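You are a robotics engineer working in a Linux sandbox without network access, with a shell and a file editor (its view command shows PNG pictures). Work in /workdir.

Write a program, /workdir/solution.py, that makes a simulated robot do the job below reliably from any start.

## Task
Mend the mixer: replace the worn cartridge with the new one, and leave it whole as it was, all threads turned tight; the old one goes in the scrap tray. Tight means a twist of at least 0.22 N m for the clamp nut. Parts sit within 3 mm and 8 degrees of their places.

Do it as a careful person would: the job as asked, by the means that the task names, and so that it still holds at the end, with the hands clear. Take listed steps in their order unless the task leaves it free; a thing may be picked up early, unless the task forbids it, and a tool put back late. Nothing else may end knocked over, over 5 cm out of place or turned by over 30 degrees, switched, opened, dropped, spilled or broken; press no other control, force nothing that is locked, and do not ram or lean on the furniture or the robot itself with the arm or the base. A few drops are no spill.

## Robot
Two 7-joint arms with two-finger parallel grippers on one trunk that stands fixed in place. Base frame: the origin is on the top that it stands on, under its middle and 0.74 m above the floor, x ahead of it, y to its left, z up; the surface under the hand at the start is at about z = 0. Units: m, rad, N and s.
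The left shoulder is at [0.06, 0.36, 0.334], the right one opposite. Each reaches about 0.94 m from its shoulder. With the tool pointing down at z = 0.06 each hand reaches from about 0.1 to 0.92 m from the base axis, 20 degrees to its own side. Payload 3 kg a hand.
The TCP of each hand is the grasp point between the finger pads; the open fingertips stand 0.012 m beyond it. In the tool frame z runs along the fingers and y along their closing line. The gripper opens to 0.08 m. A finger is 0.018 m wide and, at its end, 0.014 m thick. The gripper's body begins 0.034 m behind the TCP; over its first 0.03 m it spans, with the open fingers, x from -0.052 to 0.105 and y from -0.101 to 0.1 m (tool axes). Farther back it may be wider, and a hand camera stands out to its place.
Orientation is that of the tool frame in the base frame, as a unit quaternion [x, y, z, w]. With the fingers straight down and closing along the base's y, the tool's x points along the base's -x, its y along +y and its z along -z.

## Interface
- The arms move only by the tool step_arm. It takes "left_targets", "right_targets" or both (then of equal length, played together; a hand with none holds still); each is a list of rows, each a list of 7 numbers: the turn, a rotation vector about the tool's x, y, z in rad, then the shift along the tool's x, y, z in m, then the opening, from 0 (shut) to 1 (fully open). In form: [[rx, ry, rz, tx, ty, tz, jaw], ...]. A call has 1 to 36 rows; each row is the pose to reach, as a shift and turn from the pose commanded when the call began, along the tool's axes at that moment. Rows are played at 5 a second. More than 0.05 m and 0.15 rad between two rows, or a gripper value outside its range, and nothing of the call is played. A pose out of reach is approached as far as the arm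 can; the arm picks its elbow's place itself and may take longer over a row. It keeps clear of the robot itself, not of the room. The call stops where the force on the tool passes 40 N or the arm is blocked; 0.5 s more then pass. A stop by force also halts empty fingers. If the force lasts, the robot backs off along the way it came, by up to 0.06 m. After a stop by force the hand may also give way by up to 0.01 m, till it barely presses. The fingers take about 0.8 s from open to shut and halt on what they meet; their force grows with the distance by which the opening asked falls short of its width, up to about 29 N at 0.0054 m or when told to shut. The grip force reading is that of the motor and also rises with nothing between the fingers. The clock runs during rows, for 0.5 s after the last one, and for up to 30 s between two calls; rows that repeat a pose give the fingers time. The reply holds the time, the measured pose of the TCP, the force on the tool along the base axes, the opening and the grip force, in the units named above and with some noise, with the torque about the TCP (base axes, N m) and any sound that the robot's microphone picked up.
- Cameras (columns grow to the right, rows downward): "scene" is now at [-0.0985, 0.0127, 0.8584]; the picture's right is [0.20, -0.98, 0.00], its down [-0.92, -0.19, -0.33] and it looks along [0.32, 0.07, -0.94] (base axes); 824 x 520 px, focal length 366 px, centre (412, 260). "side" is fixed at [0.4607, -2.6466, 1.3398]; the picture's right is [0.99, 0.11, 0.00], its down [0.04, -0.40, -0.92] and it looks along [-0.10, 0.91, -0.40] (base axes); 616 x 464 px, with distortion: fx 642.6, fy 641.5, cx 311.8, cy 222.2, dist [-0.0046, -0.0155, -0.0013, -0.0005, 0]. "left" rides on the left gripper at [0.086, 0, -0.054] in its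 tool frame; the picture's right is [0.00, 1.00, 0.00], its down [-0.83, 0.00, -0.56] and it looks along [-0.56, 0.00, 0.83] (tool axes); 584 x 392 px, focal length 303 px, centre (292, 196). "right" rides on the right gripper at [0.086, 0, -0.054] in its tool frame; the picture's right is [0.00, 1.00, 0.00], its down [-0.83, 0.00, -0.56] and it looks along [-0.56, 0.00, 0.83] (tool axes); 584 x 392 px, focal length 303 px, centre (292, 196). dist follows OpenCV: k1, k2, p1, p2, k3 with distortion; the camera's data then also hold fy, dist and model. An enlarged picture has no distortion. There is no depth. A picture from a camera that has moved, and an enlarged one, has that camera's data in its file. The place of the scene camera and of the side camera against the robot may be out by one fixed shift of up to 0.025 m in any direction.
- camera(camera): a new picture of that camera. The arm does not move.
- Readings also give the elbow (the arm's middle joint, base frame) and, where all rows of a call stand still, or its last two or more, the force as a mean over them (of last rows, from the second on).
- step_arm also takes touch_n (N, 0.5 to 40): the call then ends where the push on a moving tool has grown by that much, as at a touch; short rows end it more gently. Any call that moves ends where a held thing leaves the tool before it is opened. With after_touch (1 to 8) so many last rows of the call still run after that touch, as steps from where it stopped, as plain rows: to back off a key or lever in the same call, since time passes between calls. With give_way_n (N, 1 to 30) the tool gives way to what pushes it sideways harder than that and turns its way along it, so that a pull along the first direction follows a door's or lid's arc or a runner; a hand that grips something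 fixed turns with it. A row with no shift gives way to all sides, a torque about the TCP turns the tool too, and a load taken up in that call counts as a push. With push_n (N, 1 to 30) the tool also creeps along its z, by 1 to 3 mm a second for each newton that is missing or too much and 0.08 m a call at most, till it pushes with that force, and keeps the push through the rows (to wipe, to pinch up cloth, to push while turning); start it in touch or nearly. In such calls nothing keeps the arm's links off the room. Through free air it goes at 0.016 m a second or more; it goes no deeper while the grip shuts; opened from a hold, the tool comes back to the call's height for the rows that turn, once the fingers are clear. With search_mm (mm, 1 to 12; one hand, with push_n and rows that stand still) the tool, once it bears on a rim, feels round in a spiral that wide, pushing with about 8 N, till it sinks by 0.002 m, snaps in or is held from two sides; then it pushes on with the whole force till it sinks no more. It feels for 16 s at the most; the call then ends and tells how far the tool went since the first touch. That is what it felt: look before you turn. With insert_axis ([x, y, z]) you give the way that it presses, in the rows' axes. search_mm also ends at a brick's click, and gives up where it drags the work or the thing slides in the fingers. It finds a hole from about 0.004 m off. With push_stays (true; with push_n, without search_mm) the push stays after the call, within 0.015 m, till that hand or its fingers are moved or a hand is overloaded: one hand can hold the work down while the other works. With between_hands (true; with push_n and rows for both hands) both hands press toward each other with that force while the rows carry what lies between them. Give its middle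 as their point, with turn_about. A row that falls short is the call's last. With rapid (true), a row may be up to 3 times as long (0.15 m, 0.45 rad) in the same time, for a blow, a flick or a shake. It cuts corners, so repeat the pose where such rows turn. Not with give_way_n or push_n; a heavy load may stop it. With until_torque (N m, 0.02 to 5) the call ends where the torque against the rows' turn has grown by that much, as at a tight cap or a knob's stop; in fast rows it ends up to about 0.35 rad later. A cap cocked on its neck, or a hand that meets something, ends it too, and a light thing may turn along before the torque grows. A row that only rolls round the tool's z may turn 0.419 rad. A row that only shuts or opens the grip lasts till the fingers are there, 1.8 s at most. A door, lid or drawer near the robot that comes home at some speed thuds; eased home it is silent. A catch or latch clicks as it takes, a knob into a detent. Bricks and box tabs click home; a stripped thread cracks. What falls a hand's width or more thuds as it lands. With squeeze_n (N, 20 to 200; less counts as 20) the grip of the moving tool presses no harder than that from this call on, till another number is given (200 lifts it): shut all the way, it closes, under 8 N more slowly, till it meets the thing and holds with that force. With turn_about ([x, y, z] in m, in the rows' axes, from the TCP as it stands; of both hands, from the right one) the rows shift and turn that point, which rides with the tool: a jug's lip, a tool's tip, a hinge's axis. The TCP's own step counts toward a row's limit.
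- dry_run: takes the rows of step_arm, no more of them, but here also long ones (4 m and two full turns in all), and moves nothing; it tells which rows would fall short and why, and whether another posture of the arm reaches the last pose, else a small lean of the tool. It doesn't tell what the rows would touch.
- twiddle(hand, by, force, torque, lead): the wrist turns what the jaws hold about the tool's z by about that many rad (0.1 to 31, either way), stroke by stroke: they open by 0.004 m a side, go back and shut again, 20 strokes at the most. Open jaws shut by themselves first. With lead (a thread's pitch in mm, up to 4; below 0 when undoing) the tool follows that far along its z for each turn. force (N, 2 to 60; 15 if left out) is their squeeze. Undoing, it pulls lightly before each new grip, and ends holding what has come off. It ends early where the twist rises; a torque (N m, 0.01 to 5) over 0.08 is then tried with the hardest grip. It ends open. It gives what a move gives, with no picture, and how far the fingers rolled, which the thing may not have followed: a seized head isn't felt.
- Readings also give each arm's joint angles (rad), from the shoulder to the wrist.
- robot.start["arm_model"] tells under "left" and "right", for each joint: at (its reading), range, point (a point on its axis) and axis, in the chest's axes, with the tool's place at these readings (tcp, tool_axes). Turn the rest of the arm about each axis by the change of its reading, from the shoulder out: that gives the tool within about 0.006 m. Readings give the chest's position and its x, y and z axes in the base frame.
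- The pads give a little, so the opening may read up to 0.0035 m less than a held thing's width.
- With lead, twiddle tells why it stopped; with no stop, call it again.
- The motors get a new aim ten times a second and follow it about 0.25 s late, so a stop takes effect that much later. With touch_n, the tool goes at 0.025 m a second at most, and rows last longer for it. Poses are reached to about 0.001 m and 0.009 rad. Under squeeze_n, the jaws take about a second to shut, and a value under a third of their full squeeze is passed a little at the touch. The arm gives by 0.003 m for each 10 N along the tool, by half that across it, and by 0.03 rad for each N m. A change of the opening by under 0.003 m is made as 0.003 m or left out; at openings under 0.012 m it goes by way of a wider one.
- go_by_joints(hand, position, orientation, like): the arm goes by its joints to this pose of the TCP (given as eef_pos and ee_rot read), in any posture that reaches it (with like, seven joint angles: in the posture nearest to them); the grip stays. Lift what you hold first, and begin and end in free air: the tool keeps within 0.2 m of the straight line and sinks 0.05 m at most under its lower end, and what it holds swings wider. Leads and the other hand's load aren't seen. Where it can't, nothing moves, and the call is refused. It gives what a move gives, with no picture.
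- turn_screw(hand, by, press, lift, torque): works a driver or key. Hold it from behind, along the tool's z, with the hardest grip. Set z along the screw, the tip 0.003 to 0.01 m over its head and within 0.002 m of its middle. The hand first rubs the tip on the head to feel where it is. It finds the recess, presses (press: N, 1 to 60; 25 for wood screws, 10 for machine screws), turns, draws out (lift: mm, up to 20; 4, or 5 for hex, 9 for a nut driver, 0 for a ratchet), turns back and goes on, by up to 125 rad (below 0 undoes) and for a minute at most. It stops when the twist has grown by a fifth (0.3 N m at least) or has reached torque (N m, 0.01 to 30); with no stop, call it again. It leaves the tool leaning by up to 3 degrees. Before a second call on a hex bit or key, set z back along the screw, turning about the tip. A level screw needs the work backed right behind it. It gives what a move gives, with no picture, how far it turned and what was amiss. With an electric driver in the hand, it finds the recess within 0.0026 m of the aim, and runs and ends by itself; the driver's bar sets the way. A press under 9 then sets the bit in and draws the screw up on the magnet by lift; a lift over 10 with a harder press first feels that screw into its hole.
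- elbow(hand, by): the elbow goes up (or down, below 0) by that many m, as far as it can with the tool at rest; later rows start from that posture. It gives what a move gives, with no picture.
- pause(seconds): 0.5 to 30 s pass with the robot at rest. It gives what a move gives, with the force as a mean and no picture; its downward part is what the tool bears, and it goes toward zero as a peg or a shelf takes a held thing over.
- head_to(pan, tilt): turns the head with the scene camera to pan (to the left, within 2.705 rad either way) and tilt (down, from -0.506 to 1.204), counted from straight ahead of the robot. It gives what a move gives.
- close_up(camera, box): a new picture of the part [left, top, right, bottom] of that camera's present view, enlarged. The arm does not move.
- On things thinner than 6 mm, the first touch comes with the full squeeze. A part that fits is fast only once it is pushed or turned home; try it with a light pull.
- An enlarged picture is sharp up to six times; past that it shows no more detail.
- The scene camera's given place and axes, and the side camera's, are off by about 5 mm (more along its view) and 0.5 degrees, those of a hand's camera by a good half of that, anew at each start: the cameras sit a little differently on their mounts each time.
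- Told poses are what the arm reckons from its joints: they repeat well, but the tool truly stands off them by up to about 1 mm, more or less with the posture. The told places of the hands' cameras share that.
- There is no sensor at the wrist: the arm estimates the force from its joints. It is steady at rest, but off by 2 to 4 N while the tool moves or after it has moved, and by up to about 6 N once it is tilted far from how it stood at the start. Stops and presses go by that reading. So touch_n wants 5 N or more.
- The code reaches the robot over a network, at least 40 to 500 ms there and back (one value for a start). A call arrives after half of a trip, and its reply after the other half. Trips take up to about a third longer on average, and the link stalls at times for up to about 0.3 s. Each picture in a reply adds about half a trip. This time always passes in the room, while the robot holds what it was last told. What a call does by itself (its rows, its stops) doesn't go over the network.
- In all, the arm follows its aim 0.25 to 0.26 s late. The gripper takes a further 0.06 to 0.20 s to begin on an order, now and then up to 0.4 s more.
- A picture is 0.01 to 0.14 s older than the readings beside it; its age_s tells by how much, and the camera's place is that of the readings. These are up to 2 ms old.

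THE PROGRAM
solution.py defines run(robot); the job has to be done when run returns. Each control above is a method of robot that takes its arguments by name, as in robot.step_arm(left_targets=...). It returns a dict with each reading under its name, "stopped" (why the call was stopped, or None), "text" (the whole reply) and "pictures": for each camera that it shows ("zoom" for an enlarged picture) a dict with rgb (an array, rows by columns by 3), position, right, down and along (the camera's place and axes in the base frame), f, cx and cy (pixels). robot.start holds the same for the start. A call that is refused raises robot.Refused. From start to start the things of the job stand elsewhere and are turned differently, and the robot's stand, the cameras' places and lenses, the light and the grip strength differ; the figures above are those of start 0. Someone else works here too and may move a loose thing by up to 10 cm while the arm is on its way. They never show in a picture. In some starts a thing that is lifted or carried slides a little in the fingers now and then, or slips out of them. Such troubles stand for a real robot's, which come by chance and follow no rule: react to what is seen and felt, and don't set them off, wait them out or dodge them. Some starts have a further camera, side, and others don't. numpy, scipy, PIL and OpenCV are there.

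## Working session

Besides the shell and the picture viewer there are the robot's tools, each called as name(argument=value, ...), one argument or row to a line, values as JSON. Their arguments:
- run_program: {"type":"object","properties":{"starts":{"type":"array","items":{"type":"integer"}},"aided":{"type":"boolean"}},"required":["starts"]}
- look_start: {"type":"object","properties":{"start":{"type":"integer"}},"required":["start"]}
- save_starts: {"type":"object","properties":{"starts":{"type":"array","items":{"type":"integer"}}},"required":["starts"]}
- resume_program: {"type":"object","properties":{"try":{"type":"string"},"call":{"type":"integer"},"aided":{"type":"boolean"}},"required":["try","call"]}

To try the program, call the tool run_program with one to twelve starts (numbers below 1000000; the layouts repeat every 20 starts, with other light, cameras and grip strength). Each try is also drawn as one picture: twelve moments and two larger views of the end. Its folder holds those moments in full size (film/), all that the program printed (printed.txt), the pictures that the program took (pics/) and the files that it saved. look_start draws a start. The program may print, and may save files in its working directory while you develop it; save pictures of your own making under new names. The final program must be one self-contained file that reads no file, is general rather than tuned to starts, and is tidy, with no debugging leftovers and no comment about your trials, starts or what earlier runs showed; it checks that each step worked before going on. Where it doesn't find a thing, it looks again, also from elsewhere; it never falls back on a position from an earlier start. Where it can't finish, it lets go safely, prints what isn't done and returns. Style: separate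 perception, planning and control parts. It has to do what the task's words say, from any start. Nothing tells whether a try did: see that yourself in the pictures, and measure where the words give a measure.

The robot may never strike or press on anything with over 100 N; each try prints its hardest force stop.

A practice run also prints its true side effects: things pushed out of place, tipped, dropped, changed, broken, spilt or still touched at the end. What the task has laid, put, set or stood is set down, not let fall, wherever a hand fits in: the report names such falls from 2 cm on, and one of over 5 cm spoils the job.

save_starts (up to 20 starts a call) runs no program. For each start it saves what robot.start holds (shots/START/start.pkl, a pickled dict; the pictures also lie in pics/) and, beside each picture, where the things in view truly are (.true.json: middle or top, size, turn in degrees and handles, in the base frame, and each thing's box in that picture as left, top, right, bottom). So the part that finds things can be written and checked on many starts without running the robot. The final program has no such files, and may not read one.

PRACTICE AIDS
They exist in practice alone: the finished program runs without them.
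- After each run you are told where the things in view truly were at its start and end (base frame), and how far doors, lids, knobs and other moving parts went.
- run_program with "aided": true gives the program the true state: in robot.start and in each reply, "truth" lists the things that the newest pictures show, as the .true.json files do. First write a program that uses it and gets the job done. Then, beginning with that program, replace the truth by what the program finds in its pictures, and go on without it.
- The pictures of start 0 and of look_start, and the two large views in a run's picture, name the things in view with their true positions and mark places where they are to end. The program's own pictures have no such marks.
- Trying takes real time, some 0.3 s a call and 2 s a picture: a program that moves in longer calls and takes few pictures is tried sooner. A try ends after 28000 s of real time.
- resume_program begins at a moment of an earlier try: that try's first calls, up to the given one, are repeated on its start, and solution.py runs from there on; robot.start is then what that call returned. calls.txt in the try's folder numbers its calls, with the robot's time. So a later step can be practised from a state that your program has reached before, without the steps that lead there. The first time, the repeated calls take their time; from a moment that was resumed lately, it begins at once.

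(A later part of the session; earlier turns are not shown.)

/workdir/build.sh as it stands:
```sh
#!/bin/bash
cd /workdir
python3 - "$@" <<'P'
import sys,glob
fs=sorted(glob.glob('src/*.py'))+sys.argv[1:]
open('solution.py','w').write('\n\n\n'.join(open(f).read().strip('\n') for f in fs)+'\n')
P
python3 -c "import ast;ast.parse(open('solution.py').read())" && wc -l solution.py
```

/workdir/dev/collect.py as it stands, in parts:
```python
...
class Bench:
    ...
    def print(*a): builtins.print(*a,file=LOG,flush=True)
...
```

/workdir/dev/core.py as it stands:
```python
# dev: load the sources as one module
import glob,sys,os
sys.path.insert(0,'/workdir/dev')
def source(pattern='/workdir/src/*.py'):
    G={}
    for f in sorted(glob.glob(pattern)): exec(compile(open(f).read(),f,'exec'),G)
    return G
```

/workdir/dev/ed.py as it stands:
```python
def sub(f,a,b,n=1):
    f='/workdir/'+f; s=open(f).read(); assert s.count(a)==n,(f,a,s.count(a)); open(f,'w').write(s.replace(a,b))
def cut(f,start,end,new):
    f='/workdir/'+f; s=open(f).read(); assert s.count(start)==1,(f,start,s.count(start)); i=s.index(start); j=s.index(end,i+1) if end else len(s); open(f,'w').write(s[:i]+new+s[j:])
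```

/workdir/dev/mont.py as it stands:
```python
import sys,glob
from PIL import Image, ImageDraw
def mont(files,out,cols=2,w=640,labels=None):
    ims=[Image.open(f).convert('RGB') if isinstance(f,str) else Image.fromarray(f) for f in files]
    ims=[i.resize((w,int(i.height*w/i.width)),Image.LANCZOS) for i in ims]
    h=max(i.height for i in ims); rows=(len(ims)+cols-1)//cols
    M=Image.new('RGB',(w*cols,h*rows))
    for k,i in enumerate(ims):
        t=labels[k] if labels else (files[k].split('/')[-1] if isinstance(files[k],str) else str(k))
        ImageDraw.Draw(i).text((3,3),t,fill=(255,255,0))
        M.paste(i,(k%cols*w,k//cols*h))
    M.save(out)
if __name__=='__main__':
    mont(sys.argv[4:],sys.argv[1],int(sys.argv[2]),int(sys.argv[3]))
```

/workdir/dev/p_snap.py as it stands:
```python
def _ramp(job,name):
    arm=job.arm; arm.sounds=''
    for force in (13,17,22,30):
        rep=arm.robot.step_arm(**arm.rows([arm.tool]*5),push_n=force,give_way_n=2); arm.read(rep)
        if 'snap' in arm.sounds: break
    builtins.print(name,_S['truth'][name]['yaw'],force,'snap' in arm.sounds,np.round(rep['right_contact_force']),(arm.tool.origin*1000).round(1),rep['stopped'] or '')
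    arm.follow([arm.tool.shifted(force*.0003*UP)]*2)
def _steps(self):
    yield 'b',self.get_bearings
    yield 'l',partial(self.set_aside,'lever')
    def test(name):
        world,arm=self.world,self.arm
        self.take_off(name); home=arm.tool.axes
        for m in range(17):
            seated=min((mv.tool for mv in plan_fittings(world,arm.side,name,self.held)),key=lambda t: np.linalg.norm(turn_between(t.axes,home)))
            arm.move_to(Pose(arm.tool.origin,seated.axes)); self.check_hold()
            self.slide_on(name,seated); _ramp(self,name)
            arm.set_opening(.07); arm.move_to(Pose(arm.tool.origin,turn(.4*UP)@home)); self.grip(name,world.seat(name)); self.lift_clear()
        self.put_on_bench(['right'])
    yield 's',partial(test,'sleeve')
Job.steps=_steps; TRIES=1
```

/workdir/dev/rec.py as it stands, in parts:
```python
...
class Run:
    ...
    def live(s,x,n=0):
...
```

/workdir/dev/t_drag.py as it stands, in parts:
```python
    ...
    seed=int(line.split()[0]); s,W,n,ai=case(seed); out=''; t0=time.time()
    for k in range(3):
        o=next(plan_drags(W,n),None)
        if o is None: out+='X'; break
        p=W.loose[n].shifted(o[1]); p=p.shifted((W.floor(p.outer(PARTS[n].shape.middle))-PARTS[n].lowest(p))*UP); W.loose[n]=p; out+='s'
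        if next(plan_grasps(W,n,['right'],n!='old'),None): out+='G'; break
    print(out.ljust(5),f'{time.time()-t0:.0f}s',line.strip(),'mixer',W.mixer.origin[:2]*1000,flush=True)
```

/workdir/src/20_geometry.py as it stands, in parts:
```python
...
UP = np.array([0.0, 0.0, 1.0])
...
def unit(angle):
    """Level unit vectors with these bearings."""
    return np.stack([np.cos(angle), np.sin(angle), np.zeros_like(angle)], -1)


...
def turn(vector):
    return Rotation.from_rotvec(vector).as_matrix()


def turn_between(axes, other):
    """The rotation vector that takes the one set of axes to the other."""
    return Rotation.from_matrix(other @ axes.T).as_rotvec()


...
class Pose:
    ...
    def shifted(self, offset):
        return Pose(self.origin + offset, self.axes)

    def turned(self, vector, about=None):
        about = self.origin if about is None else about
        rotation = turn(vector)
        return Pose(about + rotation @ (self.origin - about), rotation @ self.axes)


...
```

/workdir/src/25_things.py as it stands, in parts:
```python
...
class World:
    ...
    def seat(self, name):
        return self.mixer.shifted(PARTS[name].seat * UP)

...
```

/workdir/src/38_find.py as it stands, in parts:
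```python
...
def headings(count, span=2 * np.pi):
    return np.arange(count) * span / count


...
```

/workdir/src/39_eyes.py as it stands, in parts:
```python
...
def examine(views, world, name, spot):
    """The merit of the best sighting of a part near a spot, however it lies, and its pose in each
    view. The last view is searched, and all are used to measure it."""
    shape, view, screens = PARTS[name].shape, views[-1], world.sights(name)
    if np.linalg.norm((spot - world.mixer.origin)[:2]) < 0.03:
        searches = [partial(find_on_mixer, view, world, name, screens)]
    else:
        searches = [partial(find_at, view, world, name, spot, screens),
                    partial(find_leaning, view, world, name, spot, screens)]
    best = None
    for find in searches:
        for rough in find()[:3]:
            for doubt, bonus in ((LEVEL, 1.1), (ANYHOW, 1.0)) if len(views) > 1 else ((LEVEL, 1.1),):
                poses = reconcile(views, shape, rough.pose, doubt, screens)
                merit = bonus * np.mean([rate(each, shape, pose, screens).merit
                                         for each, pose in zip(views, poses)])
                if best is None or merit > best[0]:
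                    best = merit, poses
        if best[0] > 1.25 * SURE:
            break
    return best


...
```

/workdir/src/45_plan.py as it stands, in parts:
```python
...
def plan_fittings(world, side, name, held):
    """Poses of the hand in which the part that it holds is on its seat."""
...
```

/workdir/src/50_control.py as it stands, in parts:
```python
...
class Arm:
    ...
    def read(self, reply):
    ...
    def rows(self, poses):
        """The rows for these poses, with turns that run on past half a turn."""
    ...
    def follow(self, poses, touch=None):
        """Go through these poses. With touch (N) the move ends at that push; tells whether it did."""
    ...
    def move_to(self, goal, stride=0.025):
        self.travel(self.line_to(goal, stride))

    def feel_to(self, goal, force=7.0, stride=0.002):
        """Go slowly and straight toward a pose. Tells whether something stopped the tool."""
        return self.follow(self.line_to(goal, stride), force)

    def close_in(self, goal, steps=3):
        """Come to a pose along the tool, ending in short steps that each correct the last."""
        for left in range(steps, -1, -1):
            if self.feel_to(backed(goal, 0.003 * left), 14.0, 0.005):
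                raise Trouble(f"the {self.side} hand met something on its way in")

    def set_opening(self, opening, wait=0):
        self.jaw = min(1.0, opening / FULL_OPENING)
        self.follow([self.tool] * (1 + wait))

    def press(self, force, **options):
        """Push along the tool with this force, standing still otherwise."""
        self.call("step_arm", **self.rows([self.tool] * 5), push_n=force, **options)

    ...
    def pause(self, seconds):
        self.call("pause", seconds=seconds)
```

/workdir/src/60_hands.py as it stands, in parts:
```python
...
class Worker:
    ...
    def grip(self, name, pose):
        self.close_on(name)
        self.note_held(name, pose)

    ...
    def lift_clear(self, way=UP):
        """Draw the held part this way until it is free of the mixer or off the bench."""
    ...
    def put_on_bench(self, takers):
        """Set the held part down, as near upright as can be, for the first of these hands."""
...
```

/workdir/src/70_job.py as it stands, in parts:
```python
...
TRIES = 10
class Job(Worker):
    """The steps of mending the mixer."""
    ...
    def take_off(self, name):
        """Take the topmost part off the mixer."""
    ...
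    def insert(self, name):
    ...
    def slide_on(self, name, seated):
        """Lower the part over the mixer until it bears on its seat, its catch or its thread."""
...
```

run_program(
  starts=[59],
  aided=true,
)

```text
start 59: the program ran to its end; ended at 169 s after 87 calls; force stops 0; side effects: none; picture: runs/035_start59/film.png
truly, at the start (base frame, m): new cartridge middle [0.156, -0.129, 0.036], turned -11.0 degrees; cover sleeve middle [0.282, 0.0, 0.104], turned -90.0 degrees; mixer lever middle [0.252, 0.0, 0.139], turned -90.0 degrees; scrap tray top [0.336, -0.219, 0.004], turned -77.0 degrees; mixer leaflet middle [0.559, 0.023, 0.133], turned -77.0 degrees; scrap tray middle [0.336, -0.219, 0.014], turned -77.0 degrees
truly, at the end (base frame, m): new cartridge middle [0.156, -0.129, 0.036], turned -11.0 degrees; pressure ring middle [0.282, 0.0, 0.105], turned -90.0 degrees; clamp nut middle [0.282, 0.0, 0.103], turned -90.0 degrees; cover sleeve middle [0.282, 0.0, 0.105], turned -109.0 degrees; mixer lever middle [0.25, 0.157, 0.016], turned -85.0 degrees; worn cartridge middle [0.28, 0.0, 0.104], turned -90.0 degrees; scrap tray top [0.336, -0.219, 0.004], turned -77.0 degrees
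sleeve -90.0 13 True [-2. -0. 11.] [282.5   0.7 106.5] 
sleeve -110.0 13 True [-4. -2. 12.] [282.2   0.6 106.8] 
Stopped: a part slipped out of the right hand. Not done: s
cpu 10 calls 87
```

```bash
cd /workdir; W=200 ./lg 035_start59 | tail -6 | cut -c1-200; python3 - <<'E'
import sys; sys.path.insert(0,'dev')
from ed import *
sub('dev/p_snap.py',"""            arm.set_opening(.07); arm.move_to(Pose(arm.tool.origin,turn(.4*UP)@home)); self.grip(name,world.seat(name)); self.lift_clear()
""","""            for k in range(3):
                try:
                    arm.set_opening(.075); arm.close_in(Pose(world.seat(name).origin+.018*UP,turn(.4*UP)@home),steps=1); self.grip(name,world.seat(name)); self.lift_clear(); break
                except Slipped: builtins.print('slip'); arm.pause(1.5)
""")
E
./build.sh dev/trace.py dev/p_snap.py
```

```text
 71 135.9 = check_hold sleeve [ 0.6 0.2 18.8] lean -0.8 o 0.055 at[281.9 -0.1 154.3] tilt 0 ERR[-1.1 -0.1 0.3] (true tilt 1)
 75 145.0 . step_arm {'touch_n': 7.0} TOUCH [282.7 0.9 108.1] [-1.4, -1.2, 2.0] q 0.83 0.11 0.18
 76 146.8 . step_arm {'push_n': 13} heard: snap [282.2 0.6 106.8] [-4.2, -1.5, 11.8] q 0.83 0.11 0.18
 81 156.5 . step_arm {'touch_n': 35.0} heard: pop [282.7 -0. 120.6] [-1.1, -1.1, -1.6] q 0.79 0.07 0.22
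 82 158.0 . step_arm stopped in row 5 (right hand): the held thing left the tool; the commanded pose is now the measured one [282.6 0.4 167. ] [-0.7, 0.8, -0.2] q 0.79 -0.07 0.23
 82 158.0 > recover
2446 solution.py
```

run_program(
  starts=[59],
  aided=true,
)

```text
start 59: the program ran to its end; ended at 616 s after 347 calls; force stops 0; side effects: none; picture: runs/036_start59/film.png
truly, at the start (base frame, m): new cartridge middle [0.156, -0.129, 0.036], turned -11.0 degrees; cover sleeve middle [0.282, 0.0, 0.104], turned -90.0 degrees; mixer lever middle [0.252, 0.0, 0.139], turned -90.0 degrees; scrap tray top [0.336, -0.219, 0.004], turned -77.0 degrees; mixer leaflet middle [0.559, 0.023, 0.133], turned -77.0 degrees; scrap tray middle [0.336, -0.219, 0.014], turned -77.0 degrees
truly, at the end (base frame, m): new cartridge middle [0.156, -0.129, 0.036], turned -11.0 degrees; clamp nut middle [0.282, 0.0, 0.103], turned -90.0 degrees; cover sleeve middle [0.4, -0.019, 0.016], turned -74.0 degrees; mixer lever middle [0.251, 0.157, 0.016], turned -86.0 degrees; worn cartridge middle [0.281, 0.0, 0.104], turned -90.0 degrees; scrap tray top [0.336, -0.219, 0.004], turned -77.0 degrees; mixer leaflet middle [0.559, 0.023, 0.133], turned -77.0 degrees; scrap tray middle [0.336, -0.219, 0.014], turned -77.0 degrees
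sleeve -90.0 17 True [-1. -2. 16.] [282.    0.5 106.8] 
sleeve -111.0 17 True [-1. -2. 16.] [282.3   0.6 106.7] 
sleeve -131.0 17 True [-2. -3. 16.] [282.    0.5 106.9] 
sleeve -150.0 17 True [-2. -3. 17.] [282.    0.5 106.7] 
sleeve -170.0 17 True [-2. -2. 16.] [282.    0.5 106.6] 
sleeve 169.0 17 True [-1. -2. 16.] [281.8   0.1 106.7] 
sleeve 149.0 17 True [-1.  1. 15.] [282.1   0.3 106.5] 
sleeve 129.0 17 True [-3. -2. 18.] [281.5   0.1 106.9] 
sleeve 109.0 17 True [-1.  1. 15.] [281.8   0.2 106.4] 
sleeve 90.0 30 False [-0. -2. 31.] [282.7   0.5 106.4] 
sleeve 70.0 30 False [-2. -2. 32.] [282.3   0.4 106.7] 
sleeve 50.0 13 True [-1. -2. 10.] [282.3   0.2 106.4] 
sleeve 30.0 17 True [-1. -1. 16.] [282.6   0.6 106.4] 
sleeve 10.0 13 True [-2. -4. 13.] [282.2   0.3 106.3] 
sleeve -10.0 13 True [ 0. -3. 14.] [282.2   0.4 106.4] 
sleeve -31.0 30 False [-1. -2. 29.] [282.   -0.3 105.7] 
sleeve -51.0 30 False [-1.  1. 30.] [282.1  -0.3 105.3] 
The mixer is whole again, and the worn cartridge is in the scrap tray.
cpu 18 calls 347
```

```bash
cd /workdir; W=200 ./lg 036_start59 | grep -E "check_hold sleeve|touch_n': 7|push_n': (13|30)|push_n': 17.*snap|search" | awk '/check_hold/{h=$0;next} /touch_n/{print ""; sub(/.*sleeve/,"",h); printf "%s |", substr(h,1,95); sub(/.*TOUCH/,""); printf "%s |", substr($0,1,20); next} {sub(/.*push_n/,""); sub(/ q .*/,""); printf "%s", $0}' | sed 's/heard: //; s/tilt 0 //' | cut -c1-230; grep -E "force|sleeve" runs/036_start59/printed.txt | head -0
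```

```text
 | [279.7 159.9 16. ]  |
 [-0.2 -0.1 19. ] lean 0.0 o 0.055 at[281.8 0.4 153.6] ERR[-0.2 0.4 -0.4] (true tilt 0) | [282.2 0.5 107.9] [ |': 13} [282. 0.8 107.6] [-0.1, -0.5, 11.7]': 17} snap [282. 0.5 106.8] [-0.7, -2.0, 16.0]
 [ 0.1 -0.3 19. ] lean -0.3 o 0.055 at[281.7 0.8 153.3] ERR[-0.3 0.8 -0.7] (true tilt 0) | [282.8 1.1 131.6] [ |': 9.0, 'search_mm': 4} stopped in row 5 (right hand): it sank and bears again, or is held from two sides; the command
 [ 0.2 -0. 18.9] lean -0.3 o 0.055 at[282.5 1. 112.7] ERR[-0.5 0. -0.3] (true tilt 0) | [282.5 0.1 107.9] [ |': 13} [282.6 0.9 107.7] [-1.8, -0.9, 12.7]': 17} snap [282.3 0.6 106.7] [-1.1, -1.5, 15.9]
 [-0.1 -0.2 19.3] lean -0.3 o 0.0548 at[282. 0.2 154. ] ERR[-0. 0.2 0. ] (true tilt 0) | [282.4 0.7 108.2] [ |': 13} [282.3 0.9 107.9] [-0.1, -1.6, 10.7]': 17} snap [282. 0.5 106.9] [-1.6, -2.9, 16.4]
 [-0.2 -0.1 19.2] lean -0.0 o 0.0546 at[281.1 0.2 153.9] ERR[ 0.1 0.2 -1.1] (true tilt 0 | [282.2 0.1 108. ] [ |': 13} [282.2 0.8 107.8] [-1.4, -1.7, 14.5]': 17} snap [282. 0.5 106.7] [-1.6, -3.0, 16.7]
 [ 0. -0.4 19.5] lean -0.2 o 0.0541 at[282.3 0.5 153.1] ERR[ 0.3 0.5 -0.9] (true tilt 0) | [282.4 0.8 107.7] [ |': 13} [282.3 0.8 107.5] [-1.5, -1.6, 13.5]': 17} snap [282. 0.5 106.6] [-1.8, -1.9, 15.7]
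 [-0.2 -0.1 18.9] lean -0.0 o 0.0541 at[281.8 0. 153.4] ERR[-0.2 0. -0.6] (true tilt 0) | [282.2 0.6 107.9] [ |': 13} [282.1 0.6 107.7] [-0.5, -0.3, 12.0]': 17} snap [281.8 0.1 106.7] [-0.6, -1.9, 15.9]
 [ 0.4 -0.3 18.6] lean -0.5 o 0.0546 at[281.6 0.5 153.6] ERR[-0.4 0.5 0.6] (true tilt 0) | [282.3 1. 107.7] [- |': 13} [282.2 1. 107.5] [0.3, 0.3, 11.6]': 17} snap [282.1 0.3 106.5] [-0.6, 1.0, 15.1]
 [-0.4 -0.3 18.6] lean -0.6 o 0.0548 at[281.6 0.4 153.1] ERR[-0.4 -0.6 0.1] (true tilt 1 | [282. 0.6 108.1] [- |': 13} [281.9 0.6 107.7] [-0.7, -1.5, 11.8]': 17} snap [281.5 0.1 106.9] [-2.6, -2.4, 18.1]
 [-0.3 -0.1 18.9] lean 0.0 o 0.055 at[282.4 1.1 152.8] ERR[ 0.4 0.1 -0.2] (true tilt 0) | [281.9 0.5 107.6] [ |': 13} [281.9 0.6 107.4] [-0.6, -1.1, 12.6]': 17} snap [281.8 0.2 106.4] [-1.0, 0.8, 15.3]
 [ 0.2 0. 19.4] lean -0.1 o 0.055 at[281.7 0.1 153. ] ERR[-0.3 0.1 -1. ] (true tilt 0) | snap [282.7  |': 13} [282.7 0.5 106.4] [0.2, 0.7, 12.5]': 30} [282.7 0.5 106.4] [-0.1, -2.5, 31.4]
 [-0. -0.2 18.9] lean -0.2 o 0.055 at[282.1 0.2 153.3] ERR[ 0.1 0.2 -0.7] (true tilt 0) | snap [282.2  |': 13} [282.2 0.4 106.7] [-0.4, 1.0, 11.8]': 30} [282.3 0.4 106.7] [-1.9, -2.3, 31.8]
 [ 0.1 -0.2 19.4] lean -0.1 o 0.0548 at[281.8 0.7 151.9] ERR[ 0.8 0.7 -1.1] (true tilt 0 | [282.4 1. 107.7] [0 |': 13} snap [282.3 0.2 106.4] [-1.2, -2.4, 10.2]
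 [ 0.8 0.1 18.7] lean -0.8 o 0.0543 at[281.2 0.3 152.9] tilt 1 ERR[ 0.2 0.3 -0.1] (true tilt 0) | [282.3 0.6 107.5] [ |': 13} [282.6 0.9 107.2] [-1.2, -1.9, 12.5]': 17} snap [282.6 0.6 106.4] [-1.3, -1.0, 15.8]
 [ 0.2 0. 19. ] lean 0.0 o 0.0539 at[281.8 0.6 152.7] ERR[-0.2 0.6 -1.3] (true tilt 0) | [282.5 0.7 107.4] [ |': 13} snap [282.2 0.3 106.3] [-1.9, -4.1, 13.4]
 [-0.1 -0.4 19.2] lean -0.1 o 0.0541 at[281.5 0.2 153.2] ERR[-0.5 0.2 -1.8] (true tilt 0 | [281.8 0.4 107.5] [ |': 13} snap [282.2 0.4 106.4] [0.2, -2.8, 14.5]
 [-0.1 0.1 19.6] lean -0.2 o 0.0546 at[282.7 0.6 152.7] ERR[-0.3 -0.4 -2.3] (true tilt 0 | snap [281.9  |': 13} [281.9 -0.3 105.8] [2.3, -0.3, 14.5]': 30} [282. -0.3 105.7] [-1.0, -1.8, 28.8]
 [ 0. 0.1 18.7] lean -0.6 o 0.0548 at[281.3 0.5 151.7] ERR[-0.7 -0.5 -1.3] (true tilt 0) | [282.2 0.9 130.6] [ |': 9.0, 'search_mm': 4} stopped in row 5 (right hand): it sank and bears again, or is held from two sides; the command
 [ 0.1 -0. 18.8] lean -0.6 o 0.0548 at[282. 0.7 111.8] ERR[-0. -0.3 -1.2] (true tilt 0) | [282.1 -0.3 105.4]  |': 13} [282.1 -0.3 105.4] [-0.7, -0.4, 13.4]': 30} [282.1 -0.3 105.3] [-0.7, 0.7, 30.0]
```

```bash
cd /workdir; cat > dev/p_snap.py <<'E'
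def _ramp(job,name,tag,give):
    arm=job.arm; out=[f'touch {(arm.tool.origin*1000).round(1)}']
    def go(label,poses,**o):
        if 'snap' not in arm.sounds:
            rep=arm.robot.step_arm(**arm.rows(poses),**o); arm.read(rep); out.append(f"{label} {(arm.tool.origin*1000).round(1)} {np.round(rep['right_contact_force'])}")
    o=dict(give_way_n=2) if give else {}
    for force in (17,24,30): go(force,[arm.tool]*5,push_n=force,**o)
    go('circle',[arm.tool.shifted(.0015*unit(a)) for a in headings(12)]+[arm.tool],push_n=24)
    go('search',[arm.tool]*5,push_n=26,search_mm=2)
    go('twist',[arm.tool.turned(a*UP) for a in .16*np.sin(np.linspace(0,6.28,21))],push_n=24)
    builtins.print(tag,give,'snap' in arm.sounds,*out)
    arm.follow([arm.tool.shifted(.006*UP)]*2)
def _steps(self):
    yield 'b',self.get_bearings
    yield 'l',partial(self.set_aside,'lever')
    def test(name):
        world,arm=self.world,self.arm
        self.take_off(name); home=arm.tool.axes
        for m in range(12):
            seated=min((mv.tool for mv in plan_fittings(world,arm.side,name,self.held)),key=lambda t: np.linalg.norm(turn_between(t.axes,home)))
            arm.sounds=''; self.slide_on(name,seated.shifted(0*UP)) if 0 else None
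            arm.feel_to(seated.shifted(.036*UP),10,.004); arm.feel_to(seated.shifted(.032*UP),10,.004)
            if arm.feel_to(seated.shifted(.012*UP)): arm.press(9.0,search_mm=4,); builtins.print('searched')
            else:
                off=.0016*unit(1.0+(m//2)*np.pi/3); arm.feel_to(seated.shifted(.008*UP+off)); arm.feel_to(seated.shifted(-.004*UP+off))
            _ramp(self,name,m//2,m%2)
            for k in range(3):
                try:
                    arm.set_opening(.075); arm.close_in(Pose(world.seat(name).origin+.018*UP,home),steps=1); self.grip(name,world.seat(name)); self.lift_clear(); break
                except Slipped: builtins.print('slip'); arm.pause(1.5)
        self.put_on_bench(['right'])
    yield 's',partial(test,'sleeve')
Job.steps=_steps; TRIES=1
E
./build.sh dev/trace.py dev/p_snap.py
```

```text
2455 solution.py
```

run_program(
  starts=[59],
  aided=true,
)

```text
start 59: the program ran to its end; ended at 305 s after 163 calls; force stops 0; side effects: none; picture: runs/037_start59/film.png
truly, at the start (base frame, m): new cartridge middle [0.156, -0.129, 0.036], turned -11.0 degrees; cover sleeve middle [0.282, 0.0, 0.104], turned -90.0 degrees; mixer lever middle [0.252, 0.0, 0.139], turned -90.0 degrees; scrap tray top [0.336, -0.219, 0.004], turned -77.0 degrees; mixer leaflet middle [0.559, 0.023, 0.133], turned -77.0 degrees; scrap tray middle [0.336, -0.219, 0.014], turned -77.0 degrees
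truly, at the end (base frame, m): new cartridge middle [0.156, -0.129, 0.036], turned -11.0 degrees; cover sleeve middle [0.282, 0.0, 0.104], turned -90.0 degrees; mixer lever middle [0.251, 0.156, 0.016], turned -85.0 degrees; worn cartridge middle [0.281, 0.0, 0.104], turned -90.0 degrees; scrap tray top [0.336, -0.219, 0.004], turned -77.0 degrees
0 0 True touch [282.4   0.9 107.9] 17 [282.    0.5 106.5] [-8. -9. 19.]
0 1 True touch [282.9   1.3 108. ] 17 [282.1   0.9 106.7] [-0. -2. 14.]
1 0 True touch [281.4   1.2 108. ] 17 [282.1   0.7 106.7] [ -1. -11.  18.]
1 1 True touch [282.7   1.6 107.9] 17 [282.6   0.9 106.7] [-4. -2. 17.]
2 0 True touch [281.4   1.  108.2] 17 [282.1   0.6 106.8] [ 2. -7. 17.]
2 1 True touch [282.2   1.2 107.8] 17 [282.8   1.2 106.8] [-0. -4. 17.]
searched
3 0 True touch [281.8   0.5 106.6]
Stopped: the right hand met something on its way in. Not done: s
cpu 12 calls 163
```

```bash
cd /workdir; W=200 ./lg 032_start59 'measure_on_mixer|DROPPED|heard|rose|> fit|search' | tail -32 | cut -c1-190; cd dev; cat > t_tmp.py <<'E'
from rec import *
from mont import mont
R=Run('032_start59'); ims=[];L=[]
for r in R.rec:
    if r['fn']=='measure_on_mixer' or (r['fn']=='find_in_hand' and r['n'] in(747,999)):
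        a=R.live(r['args']); ims.append(Image.fromarray(a[0].rgb)); L.append(f"{r['n']} {a[1]}")
print(L); mont(ims[-6:],'/tmp/o.png',3,600,L[-6:])
E
python3 t_tmp.py
```

```text
 203 536.4 . step_arm heard: thud [358.9 140.3 143.1] [-0.6, -0.5, 1.5] q 0.93 0.37 0.11
 204 537.9 DROPPED ring [359. 140.2 143.1]
 268 659.3 DROPPED old [ 335.7 -221.6 133.6]
 458 1117.2 > fit new
 521 1243.9 = measure_on_mixer new m0.57 at[282.1 0.3 66.7] tilt 0 ERR[ 0.6 0.4 -1.3] dh 1.1 (true tilt 0)
 521 1243.9 > fit ring
 541 1282.4 . step_arm {'push_n': 9.0, 'search_mm': 4} stopped in row 5 (right hand): it sank and bears again, or is held from two sides; the commanded pose is now t [281.9 0.1 113.3] [-0.7,
 546 1289.0 = measure_on_mixer ring m0.39 at[282.3 0.5 99.6] tilt 0 ERR[ 0.3 0.5 -0.4] (true tilt 0)
 546 1289.0 > fit nut
 611 1471.5 . twiddle the twist at the wrist rose to the torque asked for fingers rolled: 1.85 [282.2 0.4 109.9] [0.0, -0.5, 0.0] q 0.57 0.11 0.43
 615 1490.3 . twiddle the twist at the wrist rose to the torque asked for fingers rolled: 0.017 [282. 0.7 110.9] [-0.1, -0.7, 0.1] q 0.43 0.11 0.56
 618 1494.1 = measure_on_mixer nut m0.55 at[282.2 0.5 90.6] tilt 0 ERR[ 0.2 0.5 -1.4] (true tilt 0)
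 618 1494.1 > fit sleeve
 631 1516.9 . step_arm heard: thud [250.4 133.1 184.3] [-0.2, 0.7, -1.4] q 0.54 0.2 0.66
 632 1518.6 DROPPED sleeve [250.5 132.8 184.1]
 634 1521.8 > fit sleeve
 653 1554.4 . step_arm heard: thud [277.9 23.7 184.2] [-1.0, 1.1, -0.1] q 0.46 -0.08 0.6
 654 1556.0 DROPPED sleeve [278.1 24.7 183.9]
 656 1559.2 > fit sleeve
 768 1778.2 > fit sleeve
 803 1839.5 > fit sleeve
 838 1901.3 > fit sleeve
 873 1963.0 > fit sleeve
 908 2025.0 > fit sleeve
 928 2057.3 . step_arm {'push_n': 9.0, 'search_mm': 4} stopped in row 5 (right hand): it sank and bears again, or is held from two sides; the commanded pose is now t [281.9 -0.2 107.4] [-0.5
 946 2090.0 > fit sleeve
 981 2151.3 > fit sleeve
1006 2195.3 . step_arm {'push_n': 30} heard: snap [282.3 1.1 106.8] [-7.0, -12.5, 27.7] q 1.0 0.11 0.02
1009 2199.5 = measure_on_mixer sleeve m0.63 at[282.3 0.6 88.3] tilt 0 ERR[-0.7 -0.4 0.3] (true tilt 0)
1009 2199.5 > fit lever
1030 2237.7 . step_arm {'push_n': 22} heard: snap [281.5 1.1 137.9] [-4.3, -4.7, 20.6] q 0.83 0.01 0.19
1033 2242.2 = measure_on_mixer lever m0.63 at[282.4 0.4 123. ] tilt 0 ERR[0.6 0.9 0. ] dh 0.6 (true tilt 0)
['521 new', '546 ring', '618 nut', '747 sleeve', '999 sleeve', '1009 sleeve', '1033 lever']Traceback (most recent call last):
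  File "/workdir/dev/t_tmp.py", line 7, in <module>
    print(L); mont(ims[-6:],'/tmp/o.png',3,600,L[-6:])
              ~~~~^^^^^^^^^^^^^^^^^^^^^^^^^^^^^^^^^^^^
  File "/workdir/dev/mont.py", line 4, in mont
    ims=[Image.open(f).convert('RGB') if isinstance(f,str) else Image.fromarray(f) for f in files]
                                                                ~~~~~~~~~~~~~~~^^^
    return frombuffer(mode, size, obj, "raw", rawmode, 0, 1)
    return frombytes(mode, size, data, decoder_name, args)
    im.frombytes(data, decoder_name, decoder_args)
    ~~~~~~~~~~~~^^^^^^^^^^^^^^^^^^^^^^^^^^^^^^^^^^
    s = d.decode(data)
TypeError: a bytes-like object is required, not 'Image'
```

View /tmp/o.png

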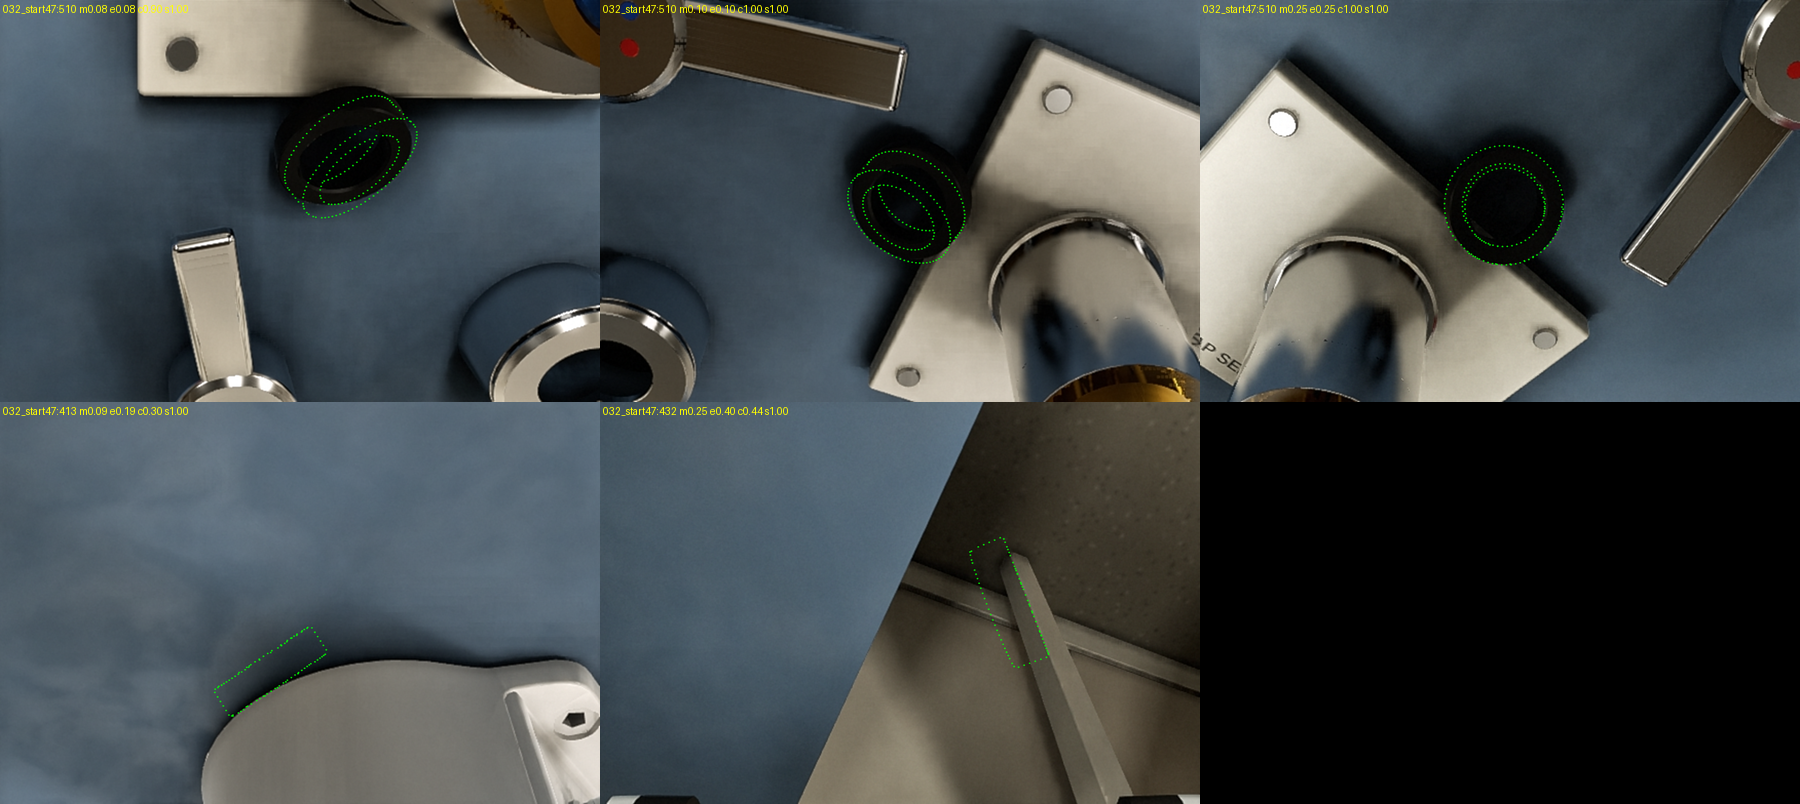

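```bash
cd /workdir/dev; sed -i 's/Image.fromarray(a\[0\].rgb)/a[0].rgb/' t_tmp.py; python3 t_tmp.py; cd ..; W=150 ./lg '031_start4[89]' 'measure_on_mixer|rose'; grep -A8 "insert sleeve" runs/031_start4[89]/log.txt | grep -E "check_hold|TOUCH|push_n" | sed 's/  */ /g' | cut -c25-190
```

```text
['521 new', '546 ring', '618 nut', '747 sleeve', '999 sleeve', '1009 sleeve', '1033 lever']
## 031_start48
 254 590.7 = measure_on_mixer new m0.59 at[282. -0.3 68.1] tilt 0 ERR[ 0.5 -0.3 0.1] dh 1.5 (true tilt 0)
 279 637.2 = measure_on_mixer ring m0.39 at[282.1 -0.5 100.1] tilt 0 ERR[ 0.1 -0.5 0.1] (true tilt 0)
 344 826.0 . twiddle the twist at the wrist rose to the torque asked for fingers rolled: 1.745 [281.7 -0.4 110.6] [0.5, 0.6, -0.2] q 0.58 0.1 0.42
 348 845.7 . twiddle the twist at the wrist rose to the torque asked for fingers rolled: 0.017 [282. -0.2 110.2] [-0.1, -0.9, -0.7] q 0.42 0.12 0.57
 351 849.6 = measure_on_mixer nut m0.57 at[282.1 -0.5 91.8] tilt 0 ERR[ 0.1 -0.5 -0.2] (true tilt 0)
 377 898.1 = measure_on_mixer sleeve m0.55 at[282.1 -0.6 88.2] tilt 0 ERR[ 0.1 -0.6 0.2] (true tilt 0)
 400 937.2 = measure_on_mixer lever m0.60 at[282. -0.4 122.9] tilt 0 ERR[ 0.2 -0.4 -0.1] dh -0.1 (true tilt 0)
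## 031_start49
 258 594.9 = measure_on_mixer new m0.58 at[281.6 -0.4 68.7] tilt 0 ERR[ 0.1 -0.4 0.7] dh 0.2 (true tilt 0)
 279 630.1 = measure_on_mixer ring m0.46 at[281.9 -0.5 100.9] tilt 0 ERR[-0.1 -1.5 0.9] (true tilt 0)
 348 819.3 . twiddle the twist at the wrist rose to the torque asked for fingers rolled: 1.553 [281.7 -0.5 109.5] [-0.4, -0.2, -0.1] q 0.56 0.1 0.43
 352 842.3 . twiddle the twist at the wrist rose to the torque asked for fingers rolled: 1.117 [281.3 -1. 110.4] [1.6, 2.8, -0.4] q 0.55 0.1 0.45
 355 846.1 = measure_on_mixer nut m0.53 at[281.7 -0.4 91.6] tilt 0 ERR[-0.3 -0.4 -0.4] (true tilt 0)
 382 894.5 = measure_on_mixer sleeve m0.53 at[281.7 -0.5 88.4] tilt 0 ERR[-0.3 -0.5 0.4] (true tilt 0)
 405 932.1 = measure_on_mixer lever m0.63 at[281.7 -0.4 123.2] tilt 0 ERR[-0.1 -0.4 0.2] dh -0.0 (true tilt 0)
- 369 883.0 = check_hold sleeve [ 0.2 0.2 18.7] lean 0.0 o 0.0551 at[282.2 -0.8 153.8] tilt 0 ERR[ 0.2 -0.8 -0.2] (true tilt 0)
- 373 892.4 . step_arm {'touch_n': 7.0} TOUCH [281.9 -0.4 108. ] [-1.3, -1.1, -1.2] q 1.0 0.1 0.02
- 374 894.2 . step_arm {'push_n': 15} heard: snap [282. -0.6 106.6] [-5.2, -9.6, 16.1] q 1.0 0.11 0.02
- 373 878.0 = check_hold sleeve [ 0.1 0.2 18.9] lean -0.0 o 0.0549 at[281.9 -0.8 153.2] tilt 0 ERR[-1.1 -0.8 0.2] (true tilt 1)
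- 377 887.0 . step_arm {'touch_n': 7.0} TOUCH [282. -0.7 107.9] [0.7, 0.4, 2.4] q 0.97 0.1 0.04
- 378 888.7 . step_arm {'push_n': 15} [282.1 -0.4 107.6] [-2.2, -3.5, 13.9] q 0.97 0.1 0.04
- 379 890.5 . step_arm {'push_n': 22} heard: snap [281.7 -0.9 106.7] [-9.1, -8.3, 21.0] q 0.98 0.1 0.04
```

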